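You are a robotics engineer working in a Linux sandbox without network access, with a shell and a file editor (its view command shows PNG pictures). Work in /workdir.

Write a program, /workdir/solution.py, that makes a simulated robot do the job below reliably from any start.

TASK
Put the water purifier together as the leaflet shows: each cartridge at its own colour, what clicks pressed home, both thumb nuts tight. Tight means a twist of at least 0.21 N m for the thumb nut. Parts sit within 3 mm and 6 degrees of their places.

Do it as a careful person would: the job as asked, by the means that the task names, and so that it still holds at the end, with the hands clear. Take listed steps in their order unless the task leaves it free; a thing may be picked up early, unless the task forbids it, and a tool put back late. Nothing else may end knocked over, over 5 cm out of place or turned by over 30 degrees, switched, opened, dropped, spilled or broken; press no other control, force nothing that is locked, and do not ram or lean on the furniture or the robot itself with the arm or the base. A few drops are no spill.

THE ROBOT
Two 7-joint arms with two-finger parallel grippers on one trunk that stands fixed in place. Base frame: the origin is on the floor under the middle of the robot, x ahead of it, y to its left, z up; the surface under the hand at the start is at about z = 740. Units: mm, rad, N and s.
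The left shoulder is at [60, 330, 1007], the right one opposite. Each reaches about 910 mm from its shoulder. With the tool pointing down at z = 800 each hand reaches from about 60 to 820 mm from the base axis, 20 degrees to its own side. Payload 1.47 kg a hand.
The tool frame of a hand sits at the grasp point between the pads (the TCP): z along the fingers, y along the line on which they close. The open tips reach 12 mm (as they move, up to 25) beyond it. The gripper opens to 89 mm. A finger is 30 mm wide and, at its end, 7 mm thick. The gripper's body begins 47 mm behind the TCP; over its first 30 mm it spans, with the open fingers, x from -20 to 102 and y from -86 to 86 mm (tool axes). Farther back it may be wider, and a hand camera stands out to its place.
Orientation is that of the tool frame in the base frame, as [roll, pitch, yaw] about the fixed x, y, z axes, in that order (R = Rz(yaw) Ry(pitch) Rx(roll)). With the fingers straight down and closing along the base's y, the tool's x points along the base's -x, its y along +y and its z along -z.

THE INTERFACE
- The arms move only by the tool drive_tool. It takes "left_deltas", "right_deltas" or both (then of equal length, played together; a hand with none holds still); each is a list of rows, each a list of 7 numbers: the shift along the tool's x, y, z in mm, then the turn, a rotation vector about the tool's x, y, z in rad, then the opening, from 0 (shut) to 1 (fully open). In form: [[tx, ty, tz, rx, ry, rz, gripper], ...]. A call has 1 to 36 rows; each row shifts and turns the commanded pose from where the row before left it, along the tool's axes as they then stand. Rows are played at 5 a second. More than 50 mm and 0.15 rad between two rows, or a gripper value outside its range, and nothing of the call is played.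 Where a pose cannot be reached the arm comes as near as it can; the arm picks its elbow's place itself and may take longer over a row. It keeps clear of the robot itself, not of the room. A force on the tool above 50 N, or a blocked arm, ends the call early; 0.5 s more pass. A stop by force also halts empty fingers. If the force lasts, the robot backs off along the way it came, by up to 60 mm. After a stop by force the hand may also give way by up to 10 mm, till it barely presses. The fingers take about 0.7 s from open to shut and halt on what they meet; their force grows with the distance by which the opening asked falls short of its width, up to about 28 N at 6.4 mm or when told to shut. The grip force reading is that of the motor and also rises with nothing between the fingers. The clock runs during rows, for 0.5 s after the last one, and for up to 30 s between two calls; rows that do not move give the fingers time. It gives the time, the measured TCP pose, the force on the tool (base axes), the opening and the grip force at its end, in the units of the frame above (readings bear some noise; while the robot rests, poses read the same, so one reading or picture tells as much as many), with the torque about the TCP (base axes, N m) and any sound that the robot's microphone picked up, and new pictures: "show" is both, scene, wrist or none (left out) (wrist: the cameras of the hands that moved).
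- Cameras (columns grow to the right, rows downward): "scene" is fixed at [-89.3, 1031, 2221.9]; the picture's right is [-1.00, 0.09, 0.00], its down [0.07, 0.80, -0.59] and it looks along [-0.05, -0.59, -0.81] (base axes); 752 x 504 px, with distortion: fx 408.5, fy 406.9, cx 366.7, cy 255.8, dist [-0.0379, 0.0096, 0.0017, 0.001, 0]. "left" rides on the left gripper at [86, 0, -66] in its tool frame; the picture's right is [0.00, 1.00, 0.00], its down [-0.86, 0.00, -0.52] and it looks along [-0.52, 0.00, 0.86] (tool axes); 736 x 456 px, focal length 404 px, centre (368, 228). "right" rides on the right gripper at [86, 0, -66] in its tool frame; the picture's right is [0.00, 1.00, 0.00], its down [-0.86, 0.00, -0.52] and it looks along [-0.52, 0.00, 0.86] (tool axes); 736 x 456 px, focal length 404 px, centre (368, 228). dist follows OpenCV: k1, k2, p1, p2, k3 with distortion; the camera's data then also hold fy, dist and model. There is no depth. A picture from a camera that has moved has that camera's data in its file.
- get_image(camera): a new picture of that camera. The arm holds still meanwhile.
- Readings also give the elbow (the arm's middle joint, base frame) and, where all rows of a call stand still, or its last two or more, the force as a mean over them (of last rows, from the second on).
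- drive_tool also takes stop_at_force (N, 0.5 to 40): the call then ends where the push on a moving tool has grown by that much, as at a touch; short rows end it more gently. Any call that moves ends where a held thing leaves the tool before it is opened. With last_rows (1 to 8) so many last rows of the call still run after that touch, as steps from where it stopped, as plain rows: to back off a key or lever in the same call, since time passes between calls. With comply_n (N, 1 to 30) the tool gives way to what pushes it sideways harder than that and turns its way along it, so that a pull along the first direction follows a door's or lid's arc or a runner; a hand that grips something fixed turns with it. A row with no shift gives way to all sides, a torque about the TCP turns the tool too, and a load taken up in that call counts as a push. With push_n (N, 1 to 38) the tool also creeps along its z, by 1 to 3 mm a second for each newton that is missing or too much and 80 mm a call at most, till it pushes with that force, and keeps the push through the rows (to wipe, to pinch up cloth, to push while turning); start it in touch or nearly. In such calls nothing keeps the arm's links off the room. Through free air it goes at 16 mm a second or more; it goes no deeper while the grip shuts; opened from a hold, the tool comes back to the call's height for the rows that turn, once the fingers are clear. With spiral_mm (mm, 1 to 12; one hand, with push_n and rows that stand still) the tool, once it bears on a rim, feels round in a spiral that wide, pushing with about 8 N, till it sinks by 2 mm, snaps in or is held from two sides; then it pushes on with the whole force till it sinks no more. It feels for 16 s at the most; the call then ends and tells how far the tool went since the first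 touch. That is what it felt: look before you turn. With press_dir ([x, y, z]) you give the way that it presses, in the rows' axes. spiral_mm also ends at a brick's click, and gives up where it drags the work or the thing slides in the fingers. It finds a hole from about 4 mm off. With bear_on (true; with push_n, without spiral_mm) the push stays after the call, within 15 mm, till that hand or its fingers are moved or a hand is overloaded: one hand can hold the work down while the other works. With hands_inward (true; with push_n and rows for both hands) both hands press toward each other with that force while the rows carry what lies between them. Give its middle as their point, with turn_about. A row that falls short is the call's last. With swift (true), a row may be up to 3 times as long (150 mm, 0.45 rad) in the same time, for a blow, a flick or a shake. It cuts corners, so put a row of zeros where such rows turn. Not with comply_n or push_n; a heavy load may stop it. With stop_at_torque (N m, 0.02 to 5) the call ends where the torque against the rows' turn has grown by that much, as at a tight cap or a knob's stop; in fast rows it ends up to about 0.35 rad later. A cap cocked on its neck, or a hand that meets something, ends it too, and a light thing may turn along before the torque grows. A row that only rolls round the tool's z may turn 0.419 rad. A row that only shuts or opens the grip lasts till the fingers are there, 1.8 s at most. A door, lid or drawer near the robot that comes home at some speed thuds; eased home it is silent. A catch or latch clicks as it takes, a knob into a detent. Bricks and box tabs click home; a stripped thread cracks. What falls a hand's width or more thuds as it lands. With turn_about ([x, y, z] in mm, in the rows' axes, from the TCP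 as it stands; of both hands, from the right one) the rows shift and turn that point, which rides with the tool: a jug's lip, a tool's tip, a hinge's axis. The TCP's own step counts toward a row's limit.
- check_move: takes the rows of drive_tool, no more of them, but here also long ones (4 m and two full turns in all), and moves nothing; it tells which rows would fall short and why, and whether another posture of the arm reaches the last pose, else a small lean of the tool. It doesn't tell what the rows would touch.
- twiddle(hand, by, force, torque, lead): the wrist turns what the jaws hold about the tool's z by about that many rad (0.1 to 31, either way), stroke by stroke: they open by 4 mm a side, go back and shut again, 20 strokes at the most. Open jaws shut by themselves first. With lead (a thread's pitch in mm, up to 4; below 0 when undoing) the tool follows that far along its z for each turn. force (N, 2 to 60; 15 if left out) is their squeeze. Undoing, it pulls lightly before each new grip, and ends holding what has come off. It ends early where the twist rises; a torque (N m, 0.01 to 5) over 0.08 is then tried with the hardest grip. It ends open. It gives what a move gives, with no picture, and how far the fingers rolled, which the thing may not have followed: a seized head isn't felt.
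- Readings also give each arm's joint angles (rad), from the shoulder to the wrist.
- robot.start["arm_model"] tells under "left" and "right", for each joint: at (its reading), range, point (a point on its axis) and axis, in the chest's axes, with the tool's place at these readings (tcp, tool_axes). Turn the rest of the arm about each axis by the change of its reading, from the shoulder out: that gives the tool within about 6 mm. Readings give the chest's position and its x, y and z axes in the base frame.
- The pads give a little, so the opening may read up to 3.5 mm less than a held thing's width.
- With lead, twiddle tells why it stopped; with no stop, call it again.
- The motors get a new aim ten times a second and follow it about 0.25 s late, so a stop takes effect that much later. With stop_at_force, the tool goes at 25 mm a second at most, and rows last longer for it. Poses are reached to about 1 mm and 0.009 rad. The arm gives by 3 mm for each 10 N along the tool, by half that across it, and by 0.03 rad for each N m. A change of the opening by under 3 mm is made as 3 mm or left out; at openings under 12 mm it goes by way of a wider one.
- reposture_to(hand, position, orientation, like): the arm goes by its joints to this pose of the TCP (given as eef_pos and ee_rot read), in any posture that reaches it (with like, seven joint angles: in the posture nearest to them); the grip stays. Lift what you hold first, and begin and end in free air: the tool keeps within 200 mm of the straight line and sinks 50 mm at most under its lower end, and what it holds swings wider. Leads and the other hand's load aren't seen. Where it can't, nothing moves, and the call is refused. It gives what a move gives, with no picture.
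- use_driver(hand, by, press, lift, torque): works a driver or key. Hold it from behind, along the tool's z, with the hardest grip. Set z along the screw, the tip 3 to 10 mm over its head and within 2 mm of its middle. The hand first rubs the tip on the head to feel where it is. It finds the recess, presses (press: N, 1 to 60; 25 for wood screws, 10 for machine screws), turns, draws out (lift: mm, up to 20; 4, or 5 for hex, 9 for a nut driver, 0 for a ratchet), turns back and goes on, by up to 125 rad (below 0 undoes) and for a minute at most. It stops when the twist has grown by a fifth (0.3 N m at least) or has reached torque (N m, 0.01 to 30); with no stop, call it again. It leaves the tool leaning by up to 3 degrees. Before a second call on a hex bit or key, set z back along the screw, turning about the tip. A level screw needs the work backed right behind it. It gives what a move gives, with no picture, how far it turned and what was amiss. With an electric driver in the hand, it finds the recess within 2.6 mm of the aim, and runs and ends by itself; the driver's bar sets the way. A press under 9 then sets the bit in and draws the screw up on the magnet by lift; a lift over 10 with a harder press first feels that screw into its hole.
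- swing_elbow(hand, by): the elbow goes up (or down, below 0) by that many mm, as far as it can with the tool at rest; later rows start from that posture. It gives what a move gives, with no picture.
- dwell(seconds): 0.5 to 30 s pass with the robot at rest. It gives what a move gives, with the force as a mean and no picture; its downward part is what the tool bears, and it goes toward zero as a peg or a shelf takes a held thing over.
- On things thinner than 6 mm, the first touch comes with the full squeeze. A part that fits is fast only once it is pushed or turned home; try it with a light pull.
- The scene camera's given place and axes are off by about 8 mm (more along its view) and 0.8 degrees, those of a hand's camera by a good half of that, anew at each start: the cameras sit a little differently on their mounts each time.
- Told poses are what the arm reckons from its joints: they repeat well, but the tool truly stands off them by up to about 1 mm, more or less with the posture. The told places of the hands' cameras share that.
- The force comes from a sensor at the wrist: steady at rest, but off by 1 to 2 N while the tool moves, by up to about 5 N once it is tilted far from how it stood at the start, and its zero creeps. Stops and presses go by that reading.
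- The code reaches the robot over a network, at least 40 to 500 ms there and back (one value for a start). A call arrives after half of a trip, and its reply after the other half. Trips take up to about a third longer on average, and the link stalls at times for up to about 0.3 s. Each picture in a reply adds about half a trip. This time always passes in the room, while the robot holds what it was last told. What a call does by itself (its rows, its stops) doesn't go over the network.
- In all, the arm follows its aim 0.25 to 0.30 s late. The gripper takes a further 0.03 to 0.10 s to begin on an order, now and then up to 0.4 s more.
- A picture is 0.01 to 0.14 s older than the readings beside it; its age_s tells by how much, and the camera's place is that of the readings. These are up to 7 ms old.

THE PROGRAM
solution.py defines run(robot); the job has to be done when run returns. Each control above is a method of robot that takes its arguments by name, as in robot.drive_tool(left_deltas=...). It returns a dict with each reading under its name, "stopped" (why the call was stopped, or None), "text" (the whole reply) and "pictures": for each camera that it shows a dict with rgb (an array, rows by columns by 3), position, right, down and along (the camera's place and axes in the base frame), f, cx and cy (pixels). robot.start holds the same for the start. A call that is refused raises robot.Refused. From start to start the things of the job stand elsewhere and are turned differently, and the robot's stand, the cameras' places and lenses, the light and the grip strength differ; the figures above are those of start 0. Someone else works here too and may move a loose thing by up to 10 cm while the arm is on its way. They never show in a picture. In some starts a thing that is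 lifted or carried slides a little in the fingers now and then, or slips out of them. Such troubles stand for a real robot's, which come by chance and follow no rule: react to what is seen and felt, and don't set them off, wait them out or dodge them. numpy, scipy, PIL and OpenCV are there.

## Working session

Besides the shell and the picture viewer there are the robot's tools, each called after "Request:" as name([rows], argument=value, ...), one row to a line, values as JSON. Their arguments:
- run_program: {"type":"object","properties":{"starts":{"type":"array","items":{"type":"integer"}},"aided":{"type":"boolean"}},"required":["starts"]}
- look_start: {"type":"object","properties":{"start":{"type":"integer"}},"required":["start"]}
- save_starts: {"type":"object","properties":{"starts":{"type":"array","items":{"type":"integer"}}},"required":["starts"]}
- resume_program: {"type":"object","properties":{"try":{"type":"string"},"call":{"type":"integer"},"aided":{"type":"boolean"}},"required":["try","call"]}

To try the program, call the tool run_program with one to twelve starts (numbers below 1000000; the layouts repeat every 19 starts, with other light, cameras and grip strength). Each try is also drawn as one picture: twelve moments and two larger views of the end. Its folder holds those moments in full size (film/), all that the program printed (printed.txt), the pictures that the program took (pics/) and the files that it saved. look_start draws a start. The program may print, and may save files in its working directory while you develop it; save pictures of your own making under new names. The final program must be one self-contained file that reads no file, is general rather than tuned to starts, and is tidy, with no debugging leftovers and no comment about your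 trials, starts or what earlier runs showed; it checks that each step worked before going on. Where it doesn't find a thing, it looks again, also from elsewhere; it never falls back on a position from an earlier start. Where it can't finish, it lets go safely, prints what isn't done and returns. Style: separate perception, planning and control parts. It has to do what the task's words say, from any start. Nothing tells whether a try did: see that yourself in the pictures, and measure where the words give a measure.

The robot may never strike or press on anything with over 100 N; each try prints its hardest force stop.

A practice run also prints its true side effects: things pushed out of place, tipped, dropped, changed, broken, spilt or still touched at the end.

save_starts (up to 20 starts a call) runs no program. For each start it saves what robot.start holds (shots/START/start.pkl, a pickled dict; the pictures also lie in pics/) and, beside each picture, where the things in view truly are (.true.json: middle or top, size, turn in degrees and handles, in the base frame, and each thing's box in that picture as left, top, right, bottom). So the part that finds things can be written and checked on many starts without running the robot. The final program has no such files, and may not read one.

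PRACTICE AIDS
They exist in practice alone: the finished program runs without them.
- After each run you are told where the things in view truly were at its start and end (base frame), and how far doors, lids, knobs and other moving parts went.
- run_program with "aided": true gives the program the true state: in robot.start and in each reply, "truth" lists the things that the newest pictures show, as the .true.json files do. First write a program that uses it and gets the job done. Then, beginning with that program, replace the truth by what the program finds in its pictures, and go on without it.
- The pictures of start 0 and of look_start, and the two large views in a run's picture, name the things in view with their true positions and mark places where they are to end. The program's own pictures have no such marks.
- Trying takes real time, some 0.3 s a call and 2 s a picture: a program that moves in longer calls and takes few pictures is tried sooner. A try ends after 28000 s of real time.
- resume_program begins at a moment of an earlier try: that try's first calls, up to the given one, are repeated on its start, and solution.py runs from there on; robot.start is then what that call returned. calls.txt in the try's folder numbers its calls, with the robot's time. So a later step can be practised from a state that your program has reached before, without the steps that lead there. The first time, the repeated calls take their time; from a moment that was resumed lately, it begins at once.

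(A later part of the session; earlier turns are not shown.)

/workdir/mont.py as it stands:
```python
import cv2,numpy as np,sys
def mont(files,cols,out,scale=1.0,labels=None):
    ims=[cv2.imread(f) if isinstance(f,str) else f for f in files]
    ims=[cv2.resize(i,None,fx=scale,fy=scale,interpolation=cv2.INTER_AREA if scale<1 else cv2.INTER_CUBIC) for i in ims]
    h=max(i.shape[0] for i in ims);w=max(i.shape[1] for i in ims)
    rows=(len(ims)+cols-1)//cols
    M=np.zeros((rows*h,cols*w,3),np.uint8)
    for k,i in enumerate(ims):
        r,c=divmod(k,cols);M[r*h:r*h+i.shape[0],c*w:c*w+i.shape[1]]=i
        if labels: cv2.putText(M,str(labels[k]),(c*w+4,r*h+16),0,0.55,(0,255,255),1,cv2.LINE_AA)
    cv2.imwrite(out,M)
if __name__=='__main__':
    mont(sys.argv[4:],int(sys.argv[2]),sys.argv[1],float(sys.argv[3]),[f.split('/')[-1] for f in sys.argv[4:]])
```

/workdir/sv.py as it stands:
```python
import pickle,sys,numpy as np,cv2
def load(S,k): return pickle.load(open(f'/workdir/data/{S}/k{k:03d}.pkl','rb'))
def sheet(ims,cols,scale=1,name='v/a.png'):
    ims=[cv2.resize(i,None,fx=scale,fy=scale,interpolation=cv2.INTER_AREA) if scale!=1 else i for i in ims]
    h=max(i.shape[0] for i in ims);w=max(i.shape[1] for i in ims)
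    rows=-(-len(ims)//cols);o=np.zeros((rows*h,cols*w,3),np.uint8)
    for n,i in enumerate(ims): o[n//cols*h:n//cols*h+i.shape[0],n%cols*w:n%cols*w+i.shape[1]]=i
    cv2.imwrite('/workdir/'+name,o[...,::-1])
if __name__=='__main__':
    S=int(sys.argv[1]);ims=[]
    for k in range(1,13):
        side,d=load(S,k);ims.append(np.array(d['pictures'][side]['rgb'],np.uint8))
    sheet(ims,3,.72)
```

View /workdir/v/a.png

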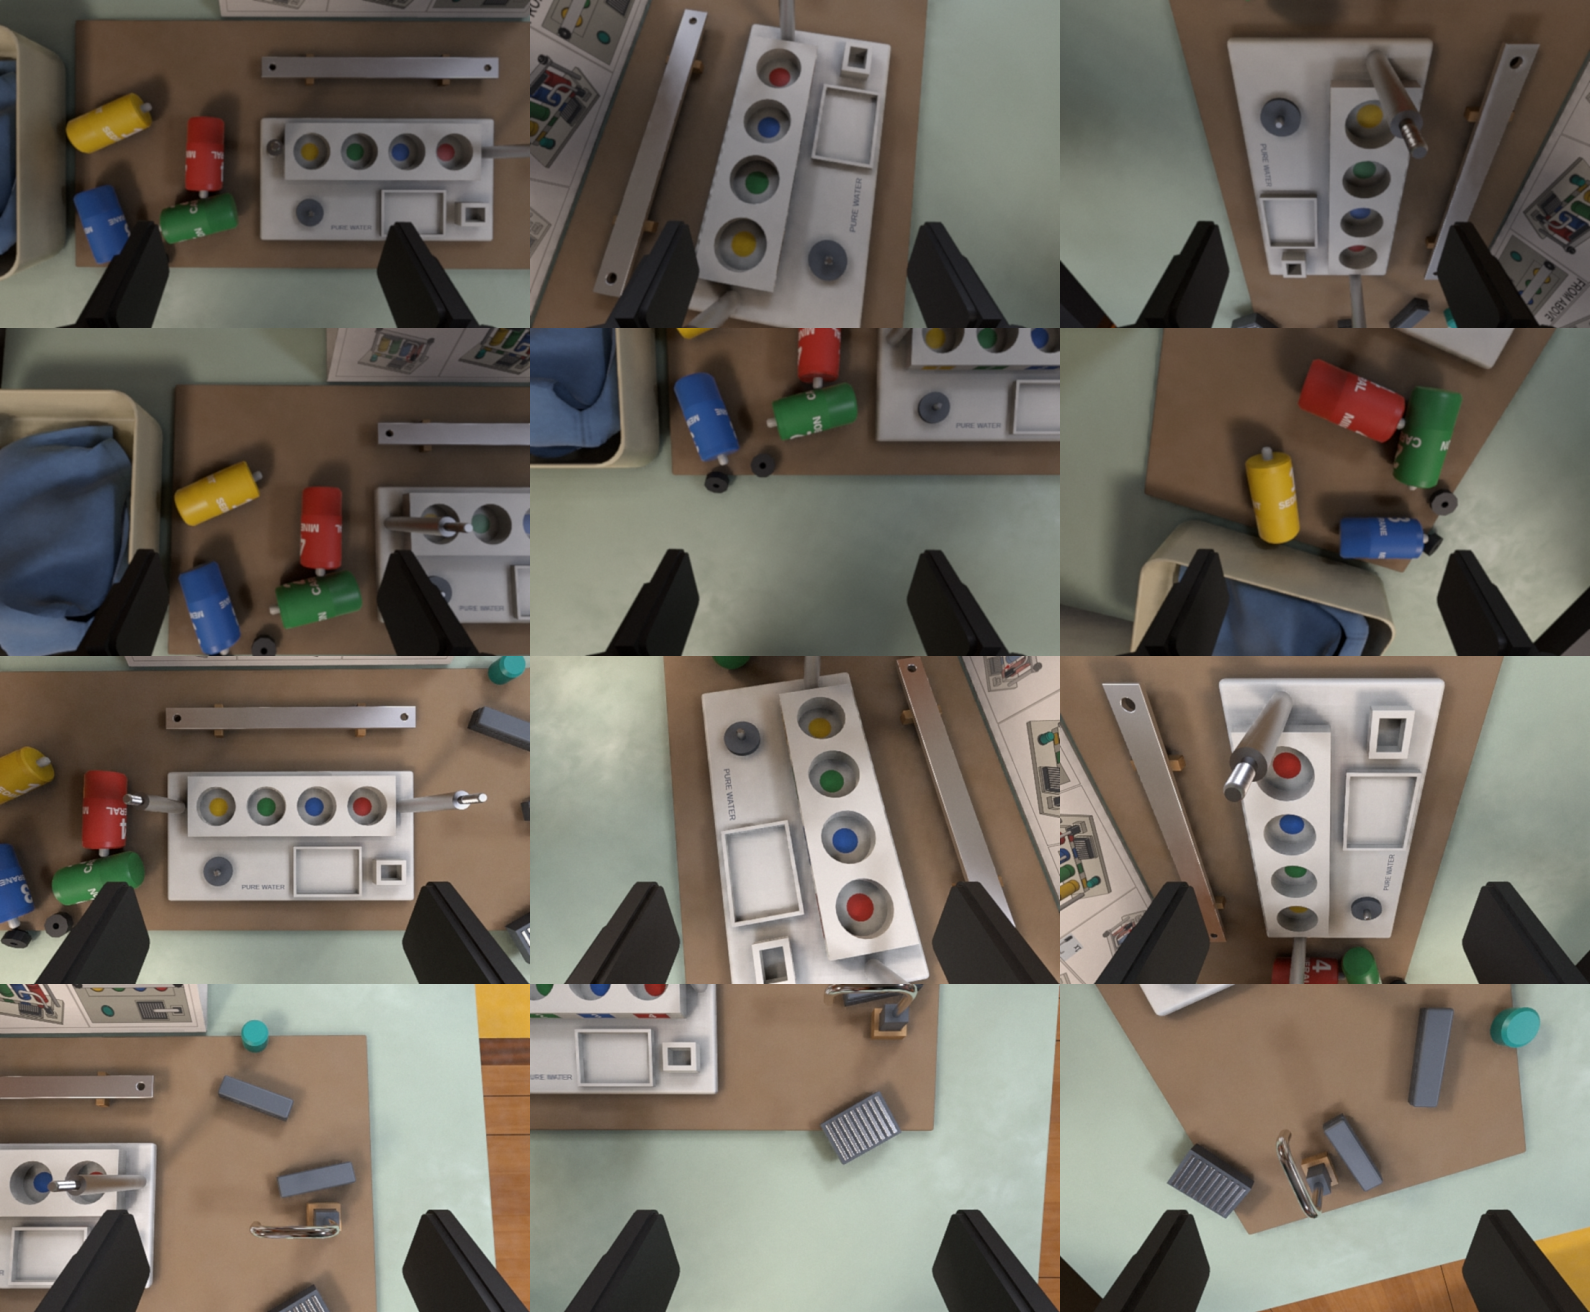

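```bash
cd /workdir && cat ba2.py | head -80; python - <<'E'
from sv import *
ims=[]
for S in range(19,38):
    for k in (4,10):
        side,d=load(S,k);ims.append(np.array(d['pictures'][side]['rgb'],np.uint8))
sheet(ims,6,.36)
side,d=load(21,4);print(d['truth'][:3])
E
```

```text
import numpy as np,pickle,cv2
from tri import load
from scipy.optimize import least_squares
from scipy.spatial.transform import Rotation as Rot
from mont import mont
K=load('004_start0')
O=np.array([645,-85,749.])
def cam(P,c):
    Rc=np.stack([P['right'],P['down'],P['along']],1);U,_,V=np.linalg.svd(Rc);Rc=U@V
    e=c[-66:].reshape(11,6)[P['i']]
    return Rc@Rot.from_rotvec(c[3:6]+e[3:]).as_matrix(),P['position']+Rc@(c[:3]+e[:3])
def proj(P,c,X):
    R,p=cam(P,c);q=(X-p)@R
    xy=q[:,:2]/np.maximum(q[:,2:],1)
    return np.array([368,228])+c[8:10]+P['f']*(1+c[6])*xy*(1+c[7]*(xy**2).sum(1,keepdims=True))
def circ(x,y,z,r,n=48):
    a=np.arange(n)*2*np.pi/n
    return np.c_[x+r*np.cos(a),y+r*np.sin(a),np.full(n,z)],np.c_[-np.sin(a),np.cos(a),0*a]
def poly(V,ns):
    P=[];T=[];V=np.array(V,float)
    for a,b,n in zip(V,np.roll(V,-1,0),ns):
        s=np.linspace(.12,.88,n)[:,None];P.append(a+(b-a)*s);T.append(np.tile((b-a)/np.linalg.norm(b-a),(n,1)))
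    return np.vstack(P),np.vstack(T)
def rect(x0,x1,y0,y1,z,nx=8,ny=8): return poly([[x0,y0,z],[x1,y0,z],[x1,y1,z],[x0,y1,z]],[nx,ny,nx,ny])
F={}
for y in(-90,-30,30,90):
    F['rim%d'%y]=(circ,[0,y,30,23.5]);F['disc%d'%y]=(circ,[0,y,12,11.5])
F['block']=(lambda *a:rect(*a,10,40),[-36,36,-124,124,30])
F['trayo']=(rect,[-110,-49,-86.5,-3.5,19]);F['trayi']=(rect,[-107,-52,-83.5,-6.5,19])
F['spo']=(rect,[-94,-65,-138,-102,27]);F['spi']=(rect,[-89,-70,-133,-107,27])
F['kd']=(circ,[-79.5,90,16,19])
F['bar']=(lambda *a:rect(*a,4,40),[97,123,-154,154,18])
F['h1']=(lambda *a:circ(*a,20),[110,140,18,4.5]);F['h2']=(lambda *a:circ(*a,20),[110,-140,18,4.5])
F['plate']=(lambda *a:rect(*a,20,40),[-118,42,-155,155,7])
for y in(-90,-30,30,90):
    F['lab%d'%y]=(lambda x,y0,y1,z0,z1:poly([[x,y0,z0],[x,y1,z0],[x,y1,z1],[x,y0,z1]],[8,3,8,3]),[-36,y-18,y+18,14,27])
for y in(-140,140):
    F['sh%d'%y]=(lambda *a:circ(*a,24),[0,y,125,8]);F['tip%d'%y]=(lambda *a:circ(*a,16),[0,y,147.5,3.5])
F['stem']=(lambda *a:circ(*a,16),[-79.5,90,29,3])
names=list(F);idx={};k=10
for n in names: idx[n]=slice(k,k+len(F[n][1]));k+=len(F[n][1])
p=np.r_[[-0.36,.92,-1.95,.0197,-.0026,-.009,0,0,0,0],np.concatenate([F[n][1] for n in names]),np.zeros(66)].astype(float)
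p0=p.copy()
views=[1,2,3,4,5,6,7,11,12,13,14]
for i,k in enumerate(views): K[k][1]['pictures']['right']['i']=i
IM={k:cv2.GaussianBlur(K[k][1]['pictures']['right']['rgb'].astype(np.float32),(0,0),0.6) for k in views}
fm=(np.max([IM[k].max(2) for k in views],0)<60).astype(np.uint8);fm=cv2.dilate(fm,np.ones((11,11)))
def search(im,uv,nr,R):
    s=np.arange(-R-1,R+1.01,0.5);t=np.c_[-nr[:,1],nr[:,0]]
    prof=0
    for o in(-1,0,1):
        g=(uv[:,None]+o*t[:,None]+s[None,:,None]*nr[:,None]).astype(np.float32)
        prof=prof+cv2.remap(im,g[...,0],g[...,1],cv2.INTER_LINEAR)/3
    G=np.linalg.norm(prof[:,2:]-prof[:,:-2],axis=2);s=s[1:-1]
    pk=(G[:,1:-1]>=G[:,2:])&(G[:,1:-1]>=G[:,:-2])
    sc=np.where(pk,np.sqrt(G[:,1:-1])*np.exp(-.5*(s[1:-1]/(R*.7))**2),0);j=sc.argmax(1)+1;i=np.arange(len(j))
    a,b,c=G[i,j-1],G[i,j],G[i,j+1]
    return s[j]+.25*(a-c)/np.minimum(a-2*b+c,-1e-3),np.where(sc.max(1)>0,b,0)
for R in(4,3,2.5,2,2,1.5,1.5):
    M=[]
    for k in views:
        P=K[k][1]['pictures']['right'];cp=cam(P,p)[1]-O
        for n in names:
            X,T=F[n][0](*p[idx[n]]);uv=proj(P,p,X+O);t=proj(P,p,X+O+.1*T)-uv;t/=np.linalg.norm(t,axis=1,keepdims=True)+1e-9;nr=np.c_[-t[:,1],t[:,0]]
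            ok=(uv>6).all(1)&(uv<[730,450]).all(1);ok[ok]&=fm[uv[ok,1].astype(int),uv[ok,0].astype(int)]==0
            if n.startswith('disc'):
                H=X+(cp-X)*((30-X[:,2])/(cp[2]-X[:,2]))[:,None];ok&=np.hypot(H[:,0],H[:,1]-int(n[4:]))<22.5
            if n.startswith('lab') and k not in(1,5,6,7): continue
            if ok.sum()<2: continue
            d,m=search(IM[k],uv[ok],nr[ok],R);g=m>6;I=np.flatnonzero(ok)[g]
            M.append((k,n,I,nr[I],uv[I]+d[g,None]*nr[I]))
    def res(q,split=False):
        G={n:F[n][0](*q[idx[n]])[0]+O for n in names};r=[]
        for k in views:
            m=[x for x in M if x[0]==k];P=K[k][1]['pictures']['right']
            r.append(((proj(P,q,np.vstack([G[x[1]][x[2]] for x in m]))-np.vstack([x[4] for x in m]))*np.vstack([x[3] for x in m])).sum(1))
        if split: return r
        return np.concatenate(r+[(q[10:-66]-p0[10:-66])*.1,(q[-66:].reshape(11,6)/[.5,.5,.5,.003,.003,.003]).ravel()*.5,q[6:10]*[3000,3000,10,10],q[:3]*.1,[(q[idx['bar']][4]-18)*2]])
    p=least_squares(res,p,loss='cauchy',f_scale=.5,max_nfev=8,x_scale='jac').x
print(p[:10].round(4),[np.median(abs(r)).round(2) for r in res(p,True)])
[{'name': 'clamp bar', 'centre': [755.0, -85.0, 764.0], 'size': [308.0, 26.0, 6.0], 'yaw': -90.0, 'tilt': 0, 'foot_top_z': [761.0, 767.0]}, {'name': 'drip grid', 'centre': [488.0, -404.0, 759.0], 'size': [75.0, 53.0, 21.0], 'yaw': 120.0, 'tilt': 0, 'foot_top_z': [749.0, 770.0]}, {'name': 'sediment cartridge', 'centre': [682.0, 258.0, 772.0], 'size': [46.0, 46.0, 101.0], 'yaw': 25.0, 'tilt': 90, 'foot_top_z': [748.0, 796.0]}]
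```

View /workdir/v/a.png

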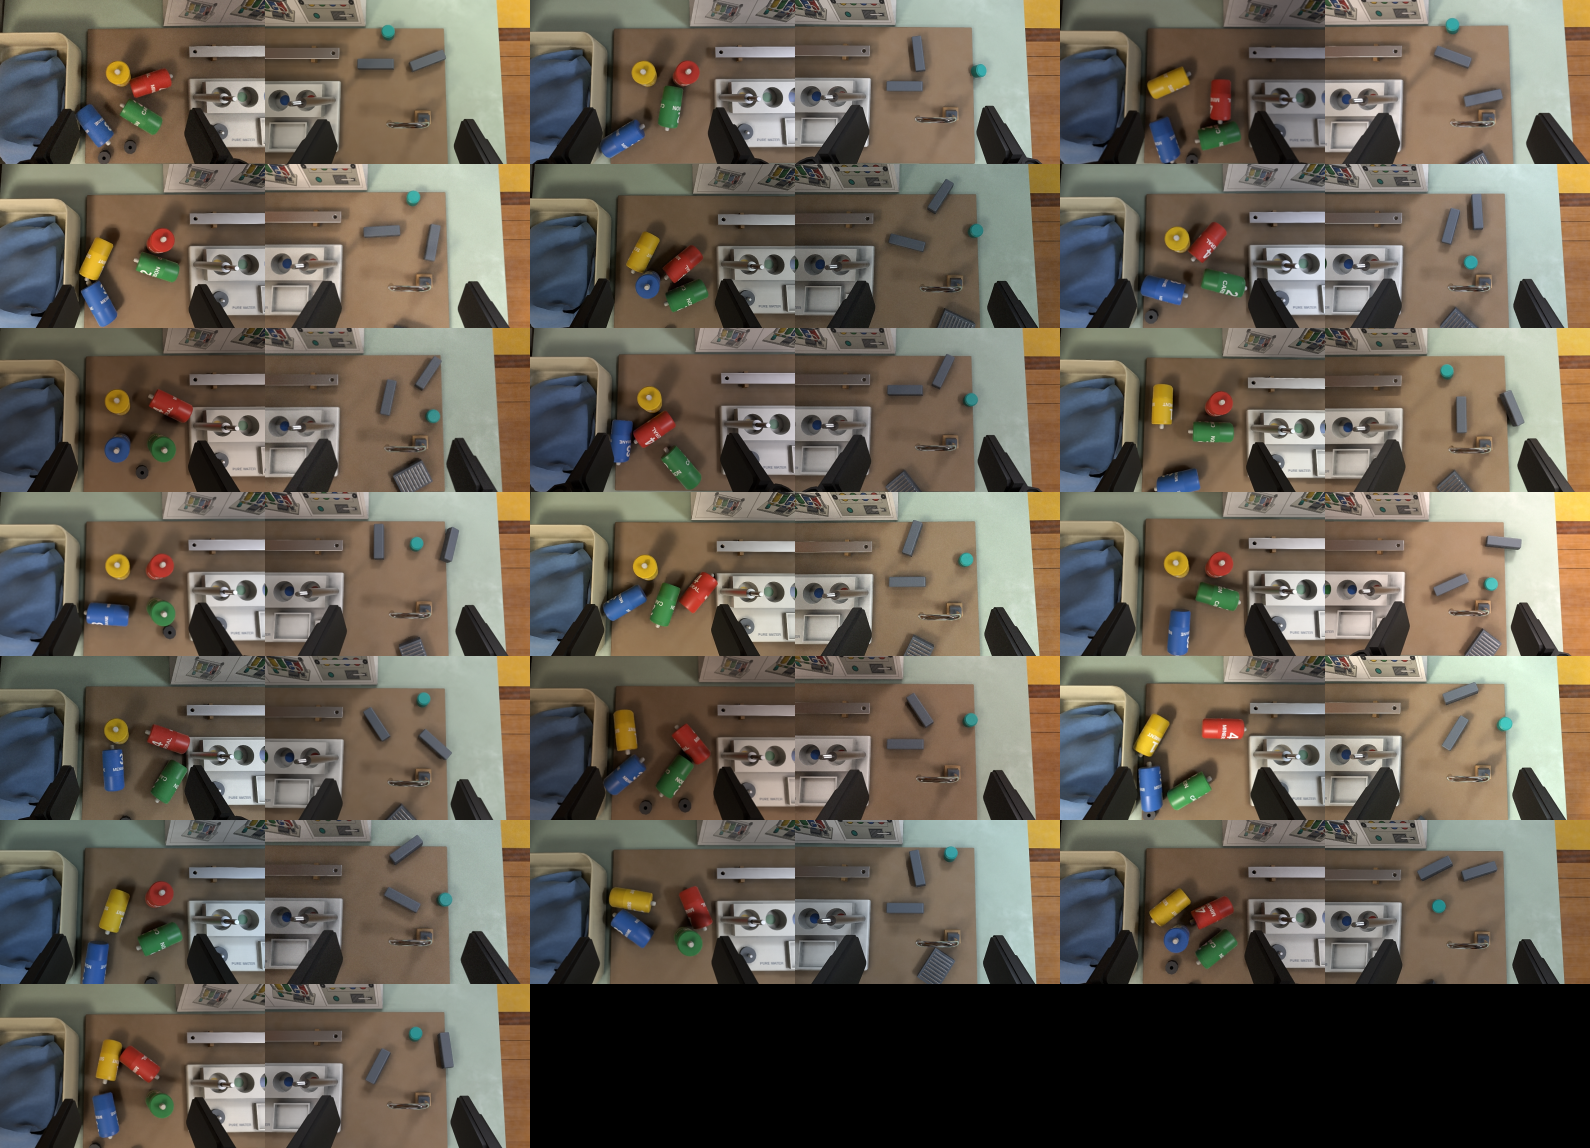

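```bash
cd /workdir && cat show.py; ls runs; for r in 012 013 014 015 016 017 018; do echo $r $(ls runs/${r}_*/k*.pkl | wc -l); done; python - <<'E'
from sv import *
import glob
ims=[]
for r in ('012','013','015','016','017','018'):
    for f in sorted(glob.glob(f'runs/{r}_*/k*.pkl')):
        side,d=pickle.load(open(f,'rb'))
        if side not in d['pictures']: continue
        im=np.array(d['pictures'][side]['rgb'],np.uint8).copy()
        cv2.putText(im,r+':'+f[-7:-4],(10,50),0,1.8,(255,0,255),4);ims.append(im)
print(len(ims));sheet(ims,9,.24)
E
```

```text
from mont import *
import glob,pickle,sys
def show(run,ks,cols=2,scale=1,out='v/a.png',crop=None):
    ims=[]
    for k in ks:
        side,d=pickle.load(open(glob.glob(f'runs/{run}*/k{k:03d}.pkl')[0],'rb')); im=cv2.rotate(d['pictures'][side]['rgb'][...,::-1].copy(),cv2.ROTATE_180)
        if crop: im=im[crop[1]:crop[3],crop[0]:crop[2]]
        ims.append(im)
    mont(ims,cols,out,scale,ks)
002_start1
003_start0
004_start0
005_start0
006_start9
007_start9
008_start6
008_start9
009_start6
011_start6
012_start6
013_start6
014_start6
015_start6
016_start6
017_start6
018_start6
019_start19
019_start20
019_start21
019_start22
019_start23
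019_start24
019_start25
019_start26
019_start27
019_start28
019_start29
019_start30
020_start19
020_start24
020_start27
020_start31
020_start32
020_start33
020_start34
020_start35
020_start36
020_start37
012 13
013 10
014 15
015 25
016 7
017 18
018 9
82
```

View /workdir/v/a.png

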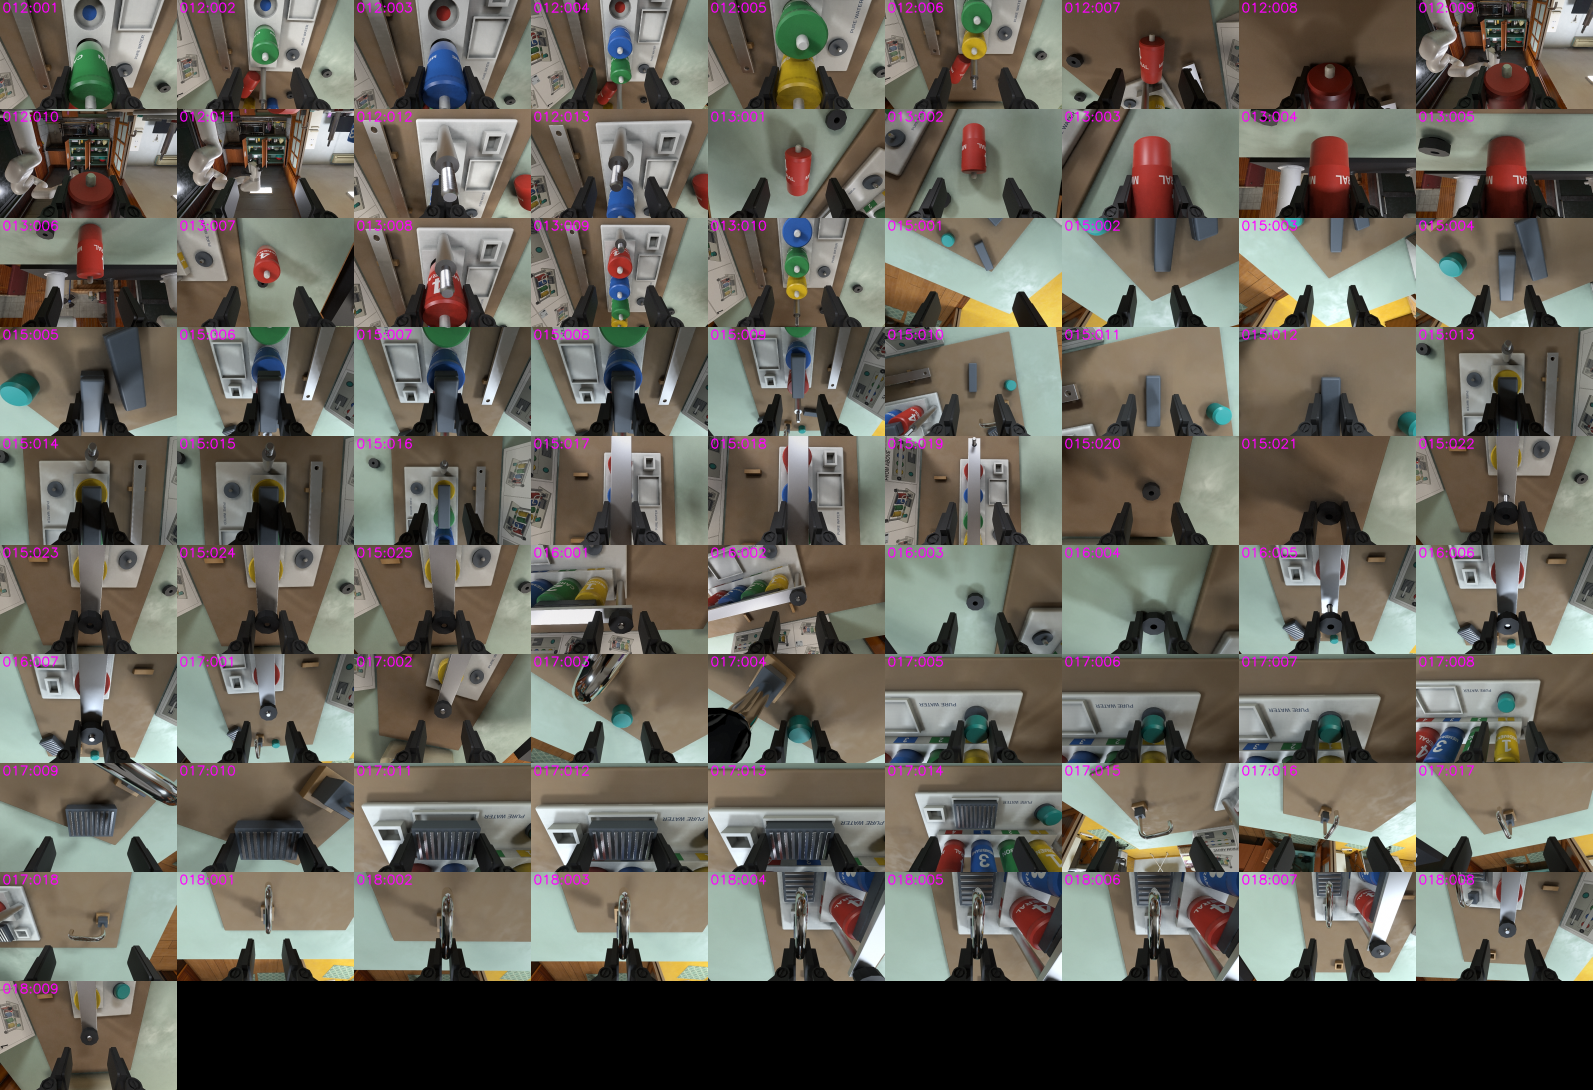

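```bash
cd /workdir && cat >> sv.py <<'E'
import glob
def old(r,k): return pickle.load(open(glob.glob(f'/workdir/runs/{r}_*/k{k:03d}.pkl')[0],'rb'))
def crop(im,cx,cy,h,size=380):
    im=np.pad(im,((400,400),(400,400),(0,0)));return cv2.resize(im[cy-h+400:cy+h+400,cx-h+400:cx+h+400],(size,size),interpolation=cv2.INTER_CUBIC)
E
python - <<'E'
from sv import *
ims=[]
for r,k,cx,cy,h in (('013',2,370,180,140),('013',6,380,120,150),('015',5,560,170,170),('016',3,380,235,50),('015',5,70,260,90),('017',9,380,200,120),('017',15,390,230,130),('017',18,370,230,120),('017',16,380,220,110),('013',5,85,160,80),('017',14,470,150,230),('018',7,360,130,130)):
    side,d=old(r,k);im=crop(d['pictures'][side]['rgb'],cx,cy,h);ims.append(cv2.rotate((255*(im/255.)**.7).astype(np.uint8),cv2.ROTATE_180))
sheet(ims,4)
E
```

```text
(no output)
```

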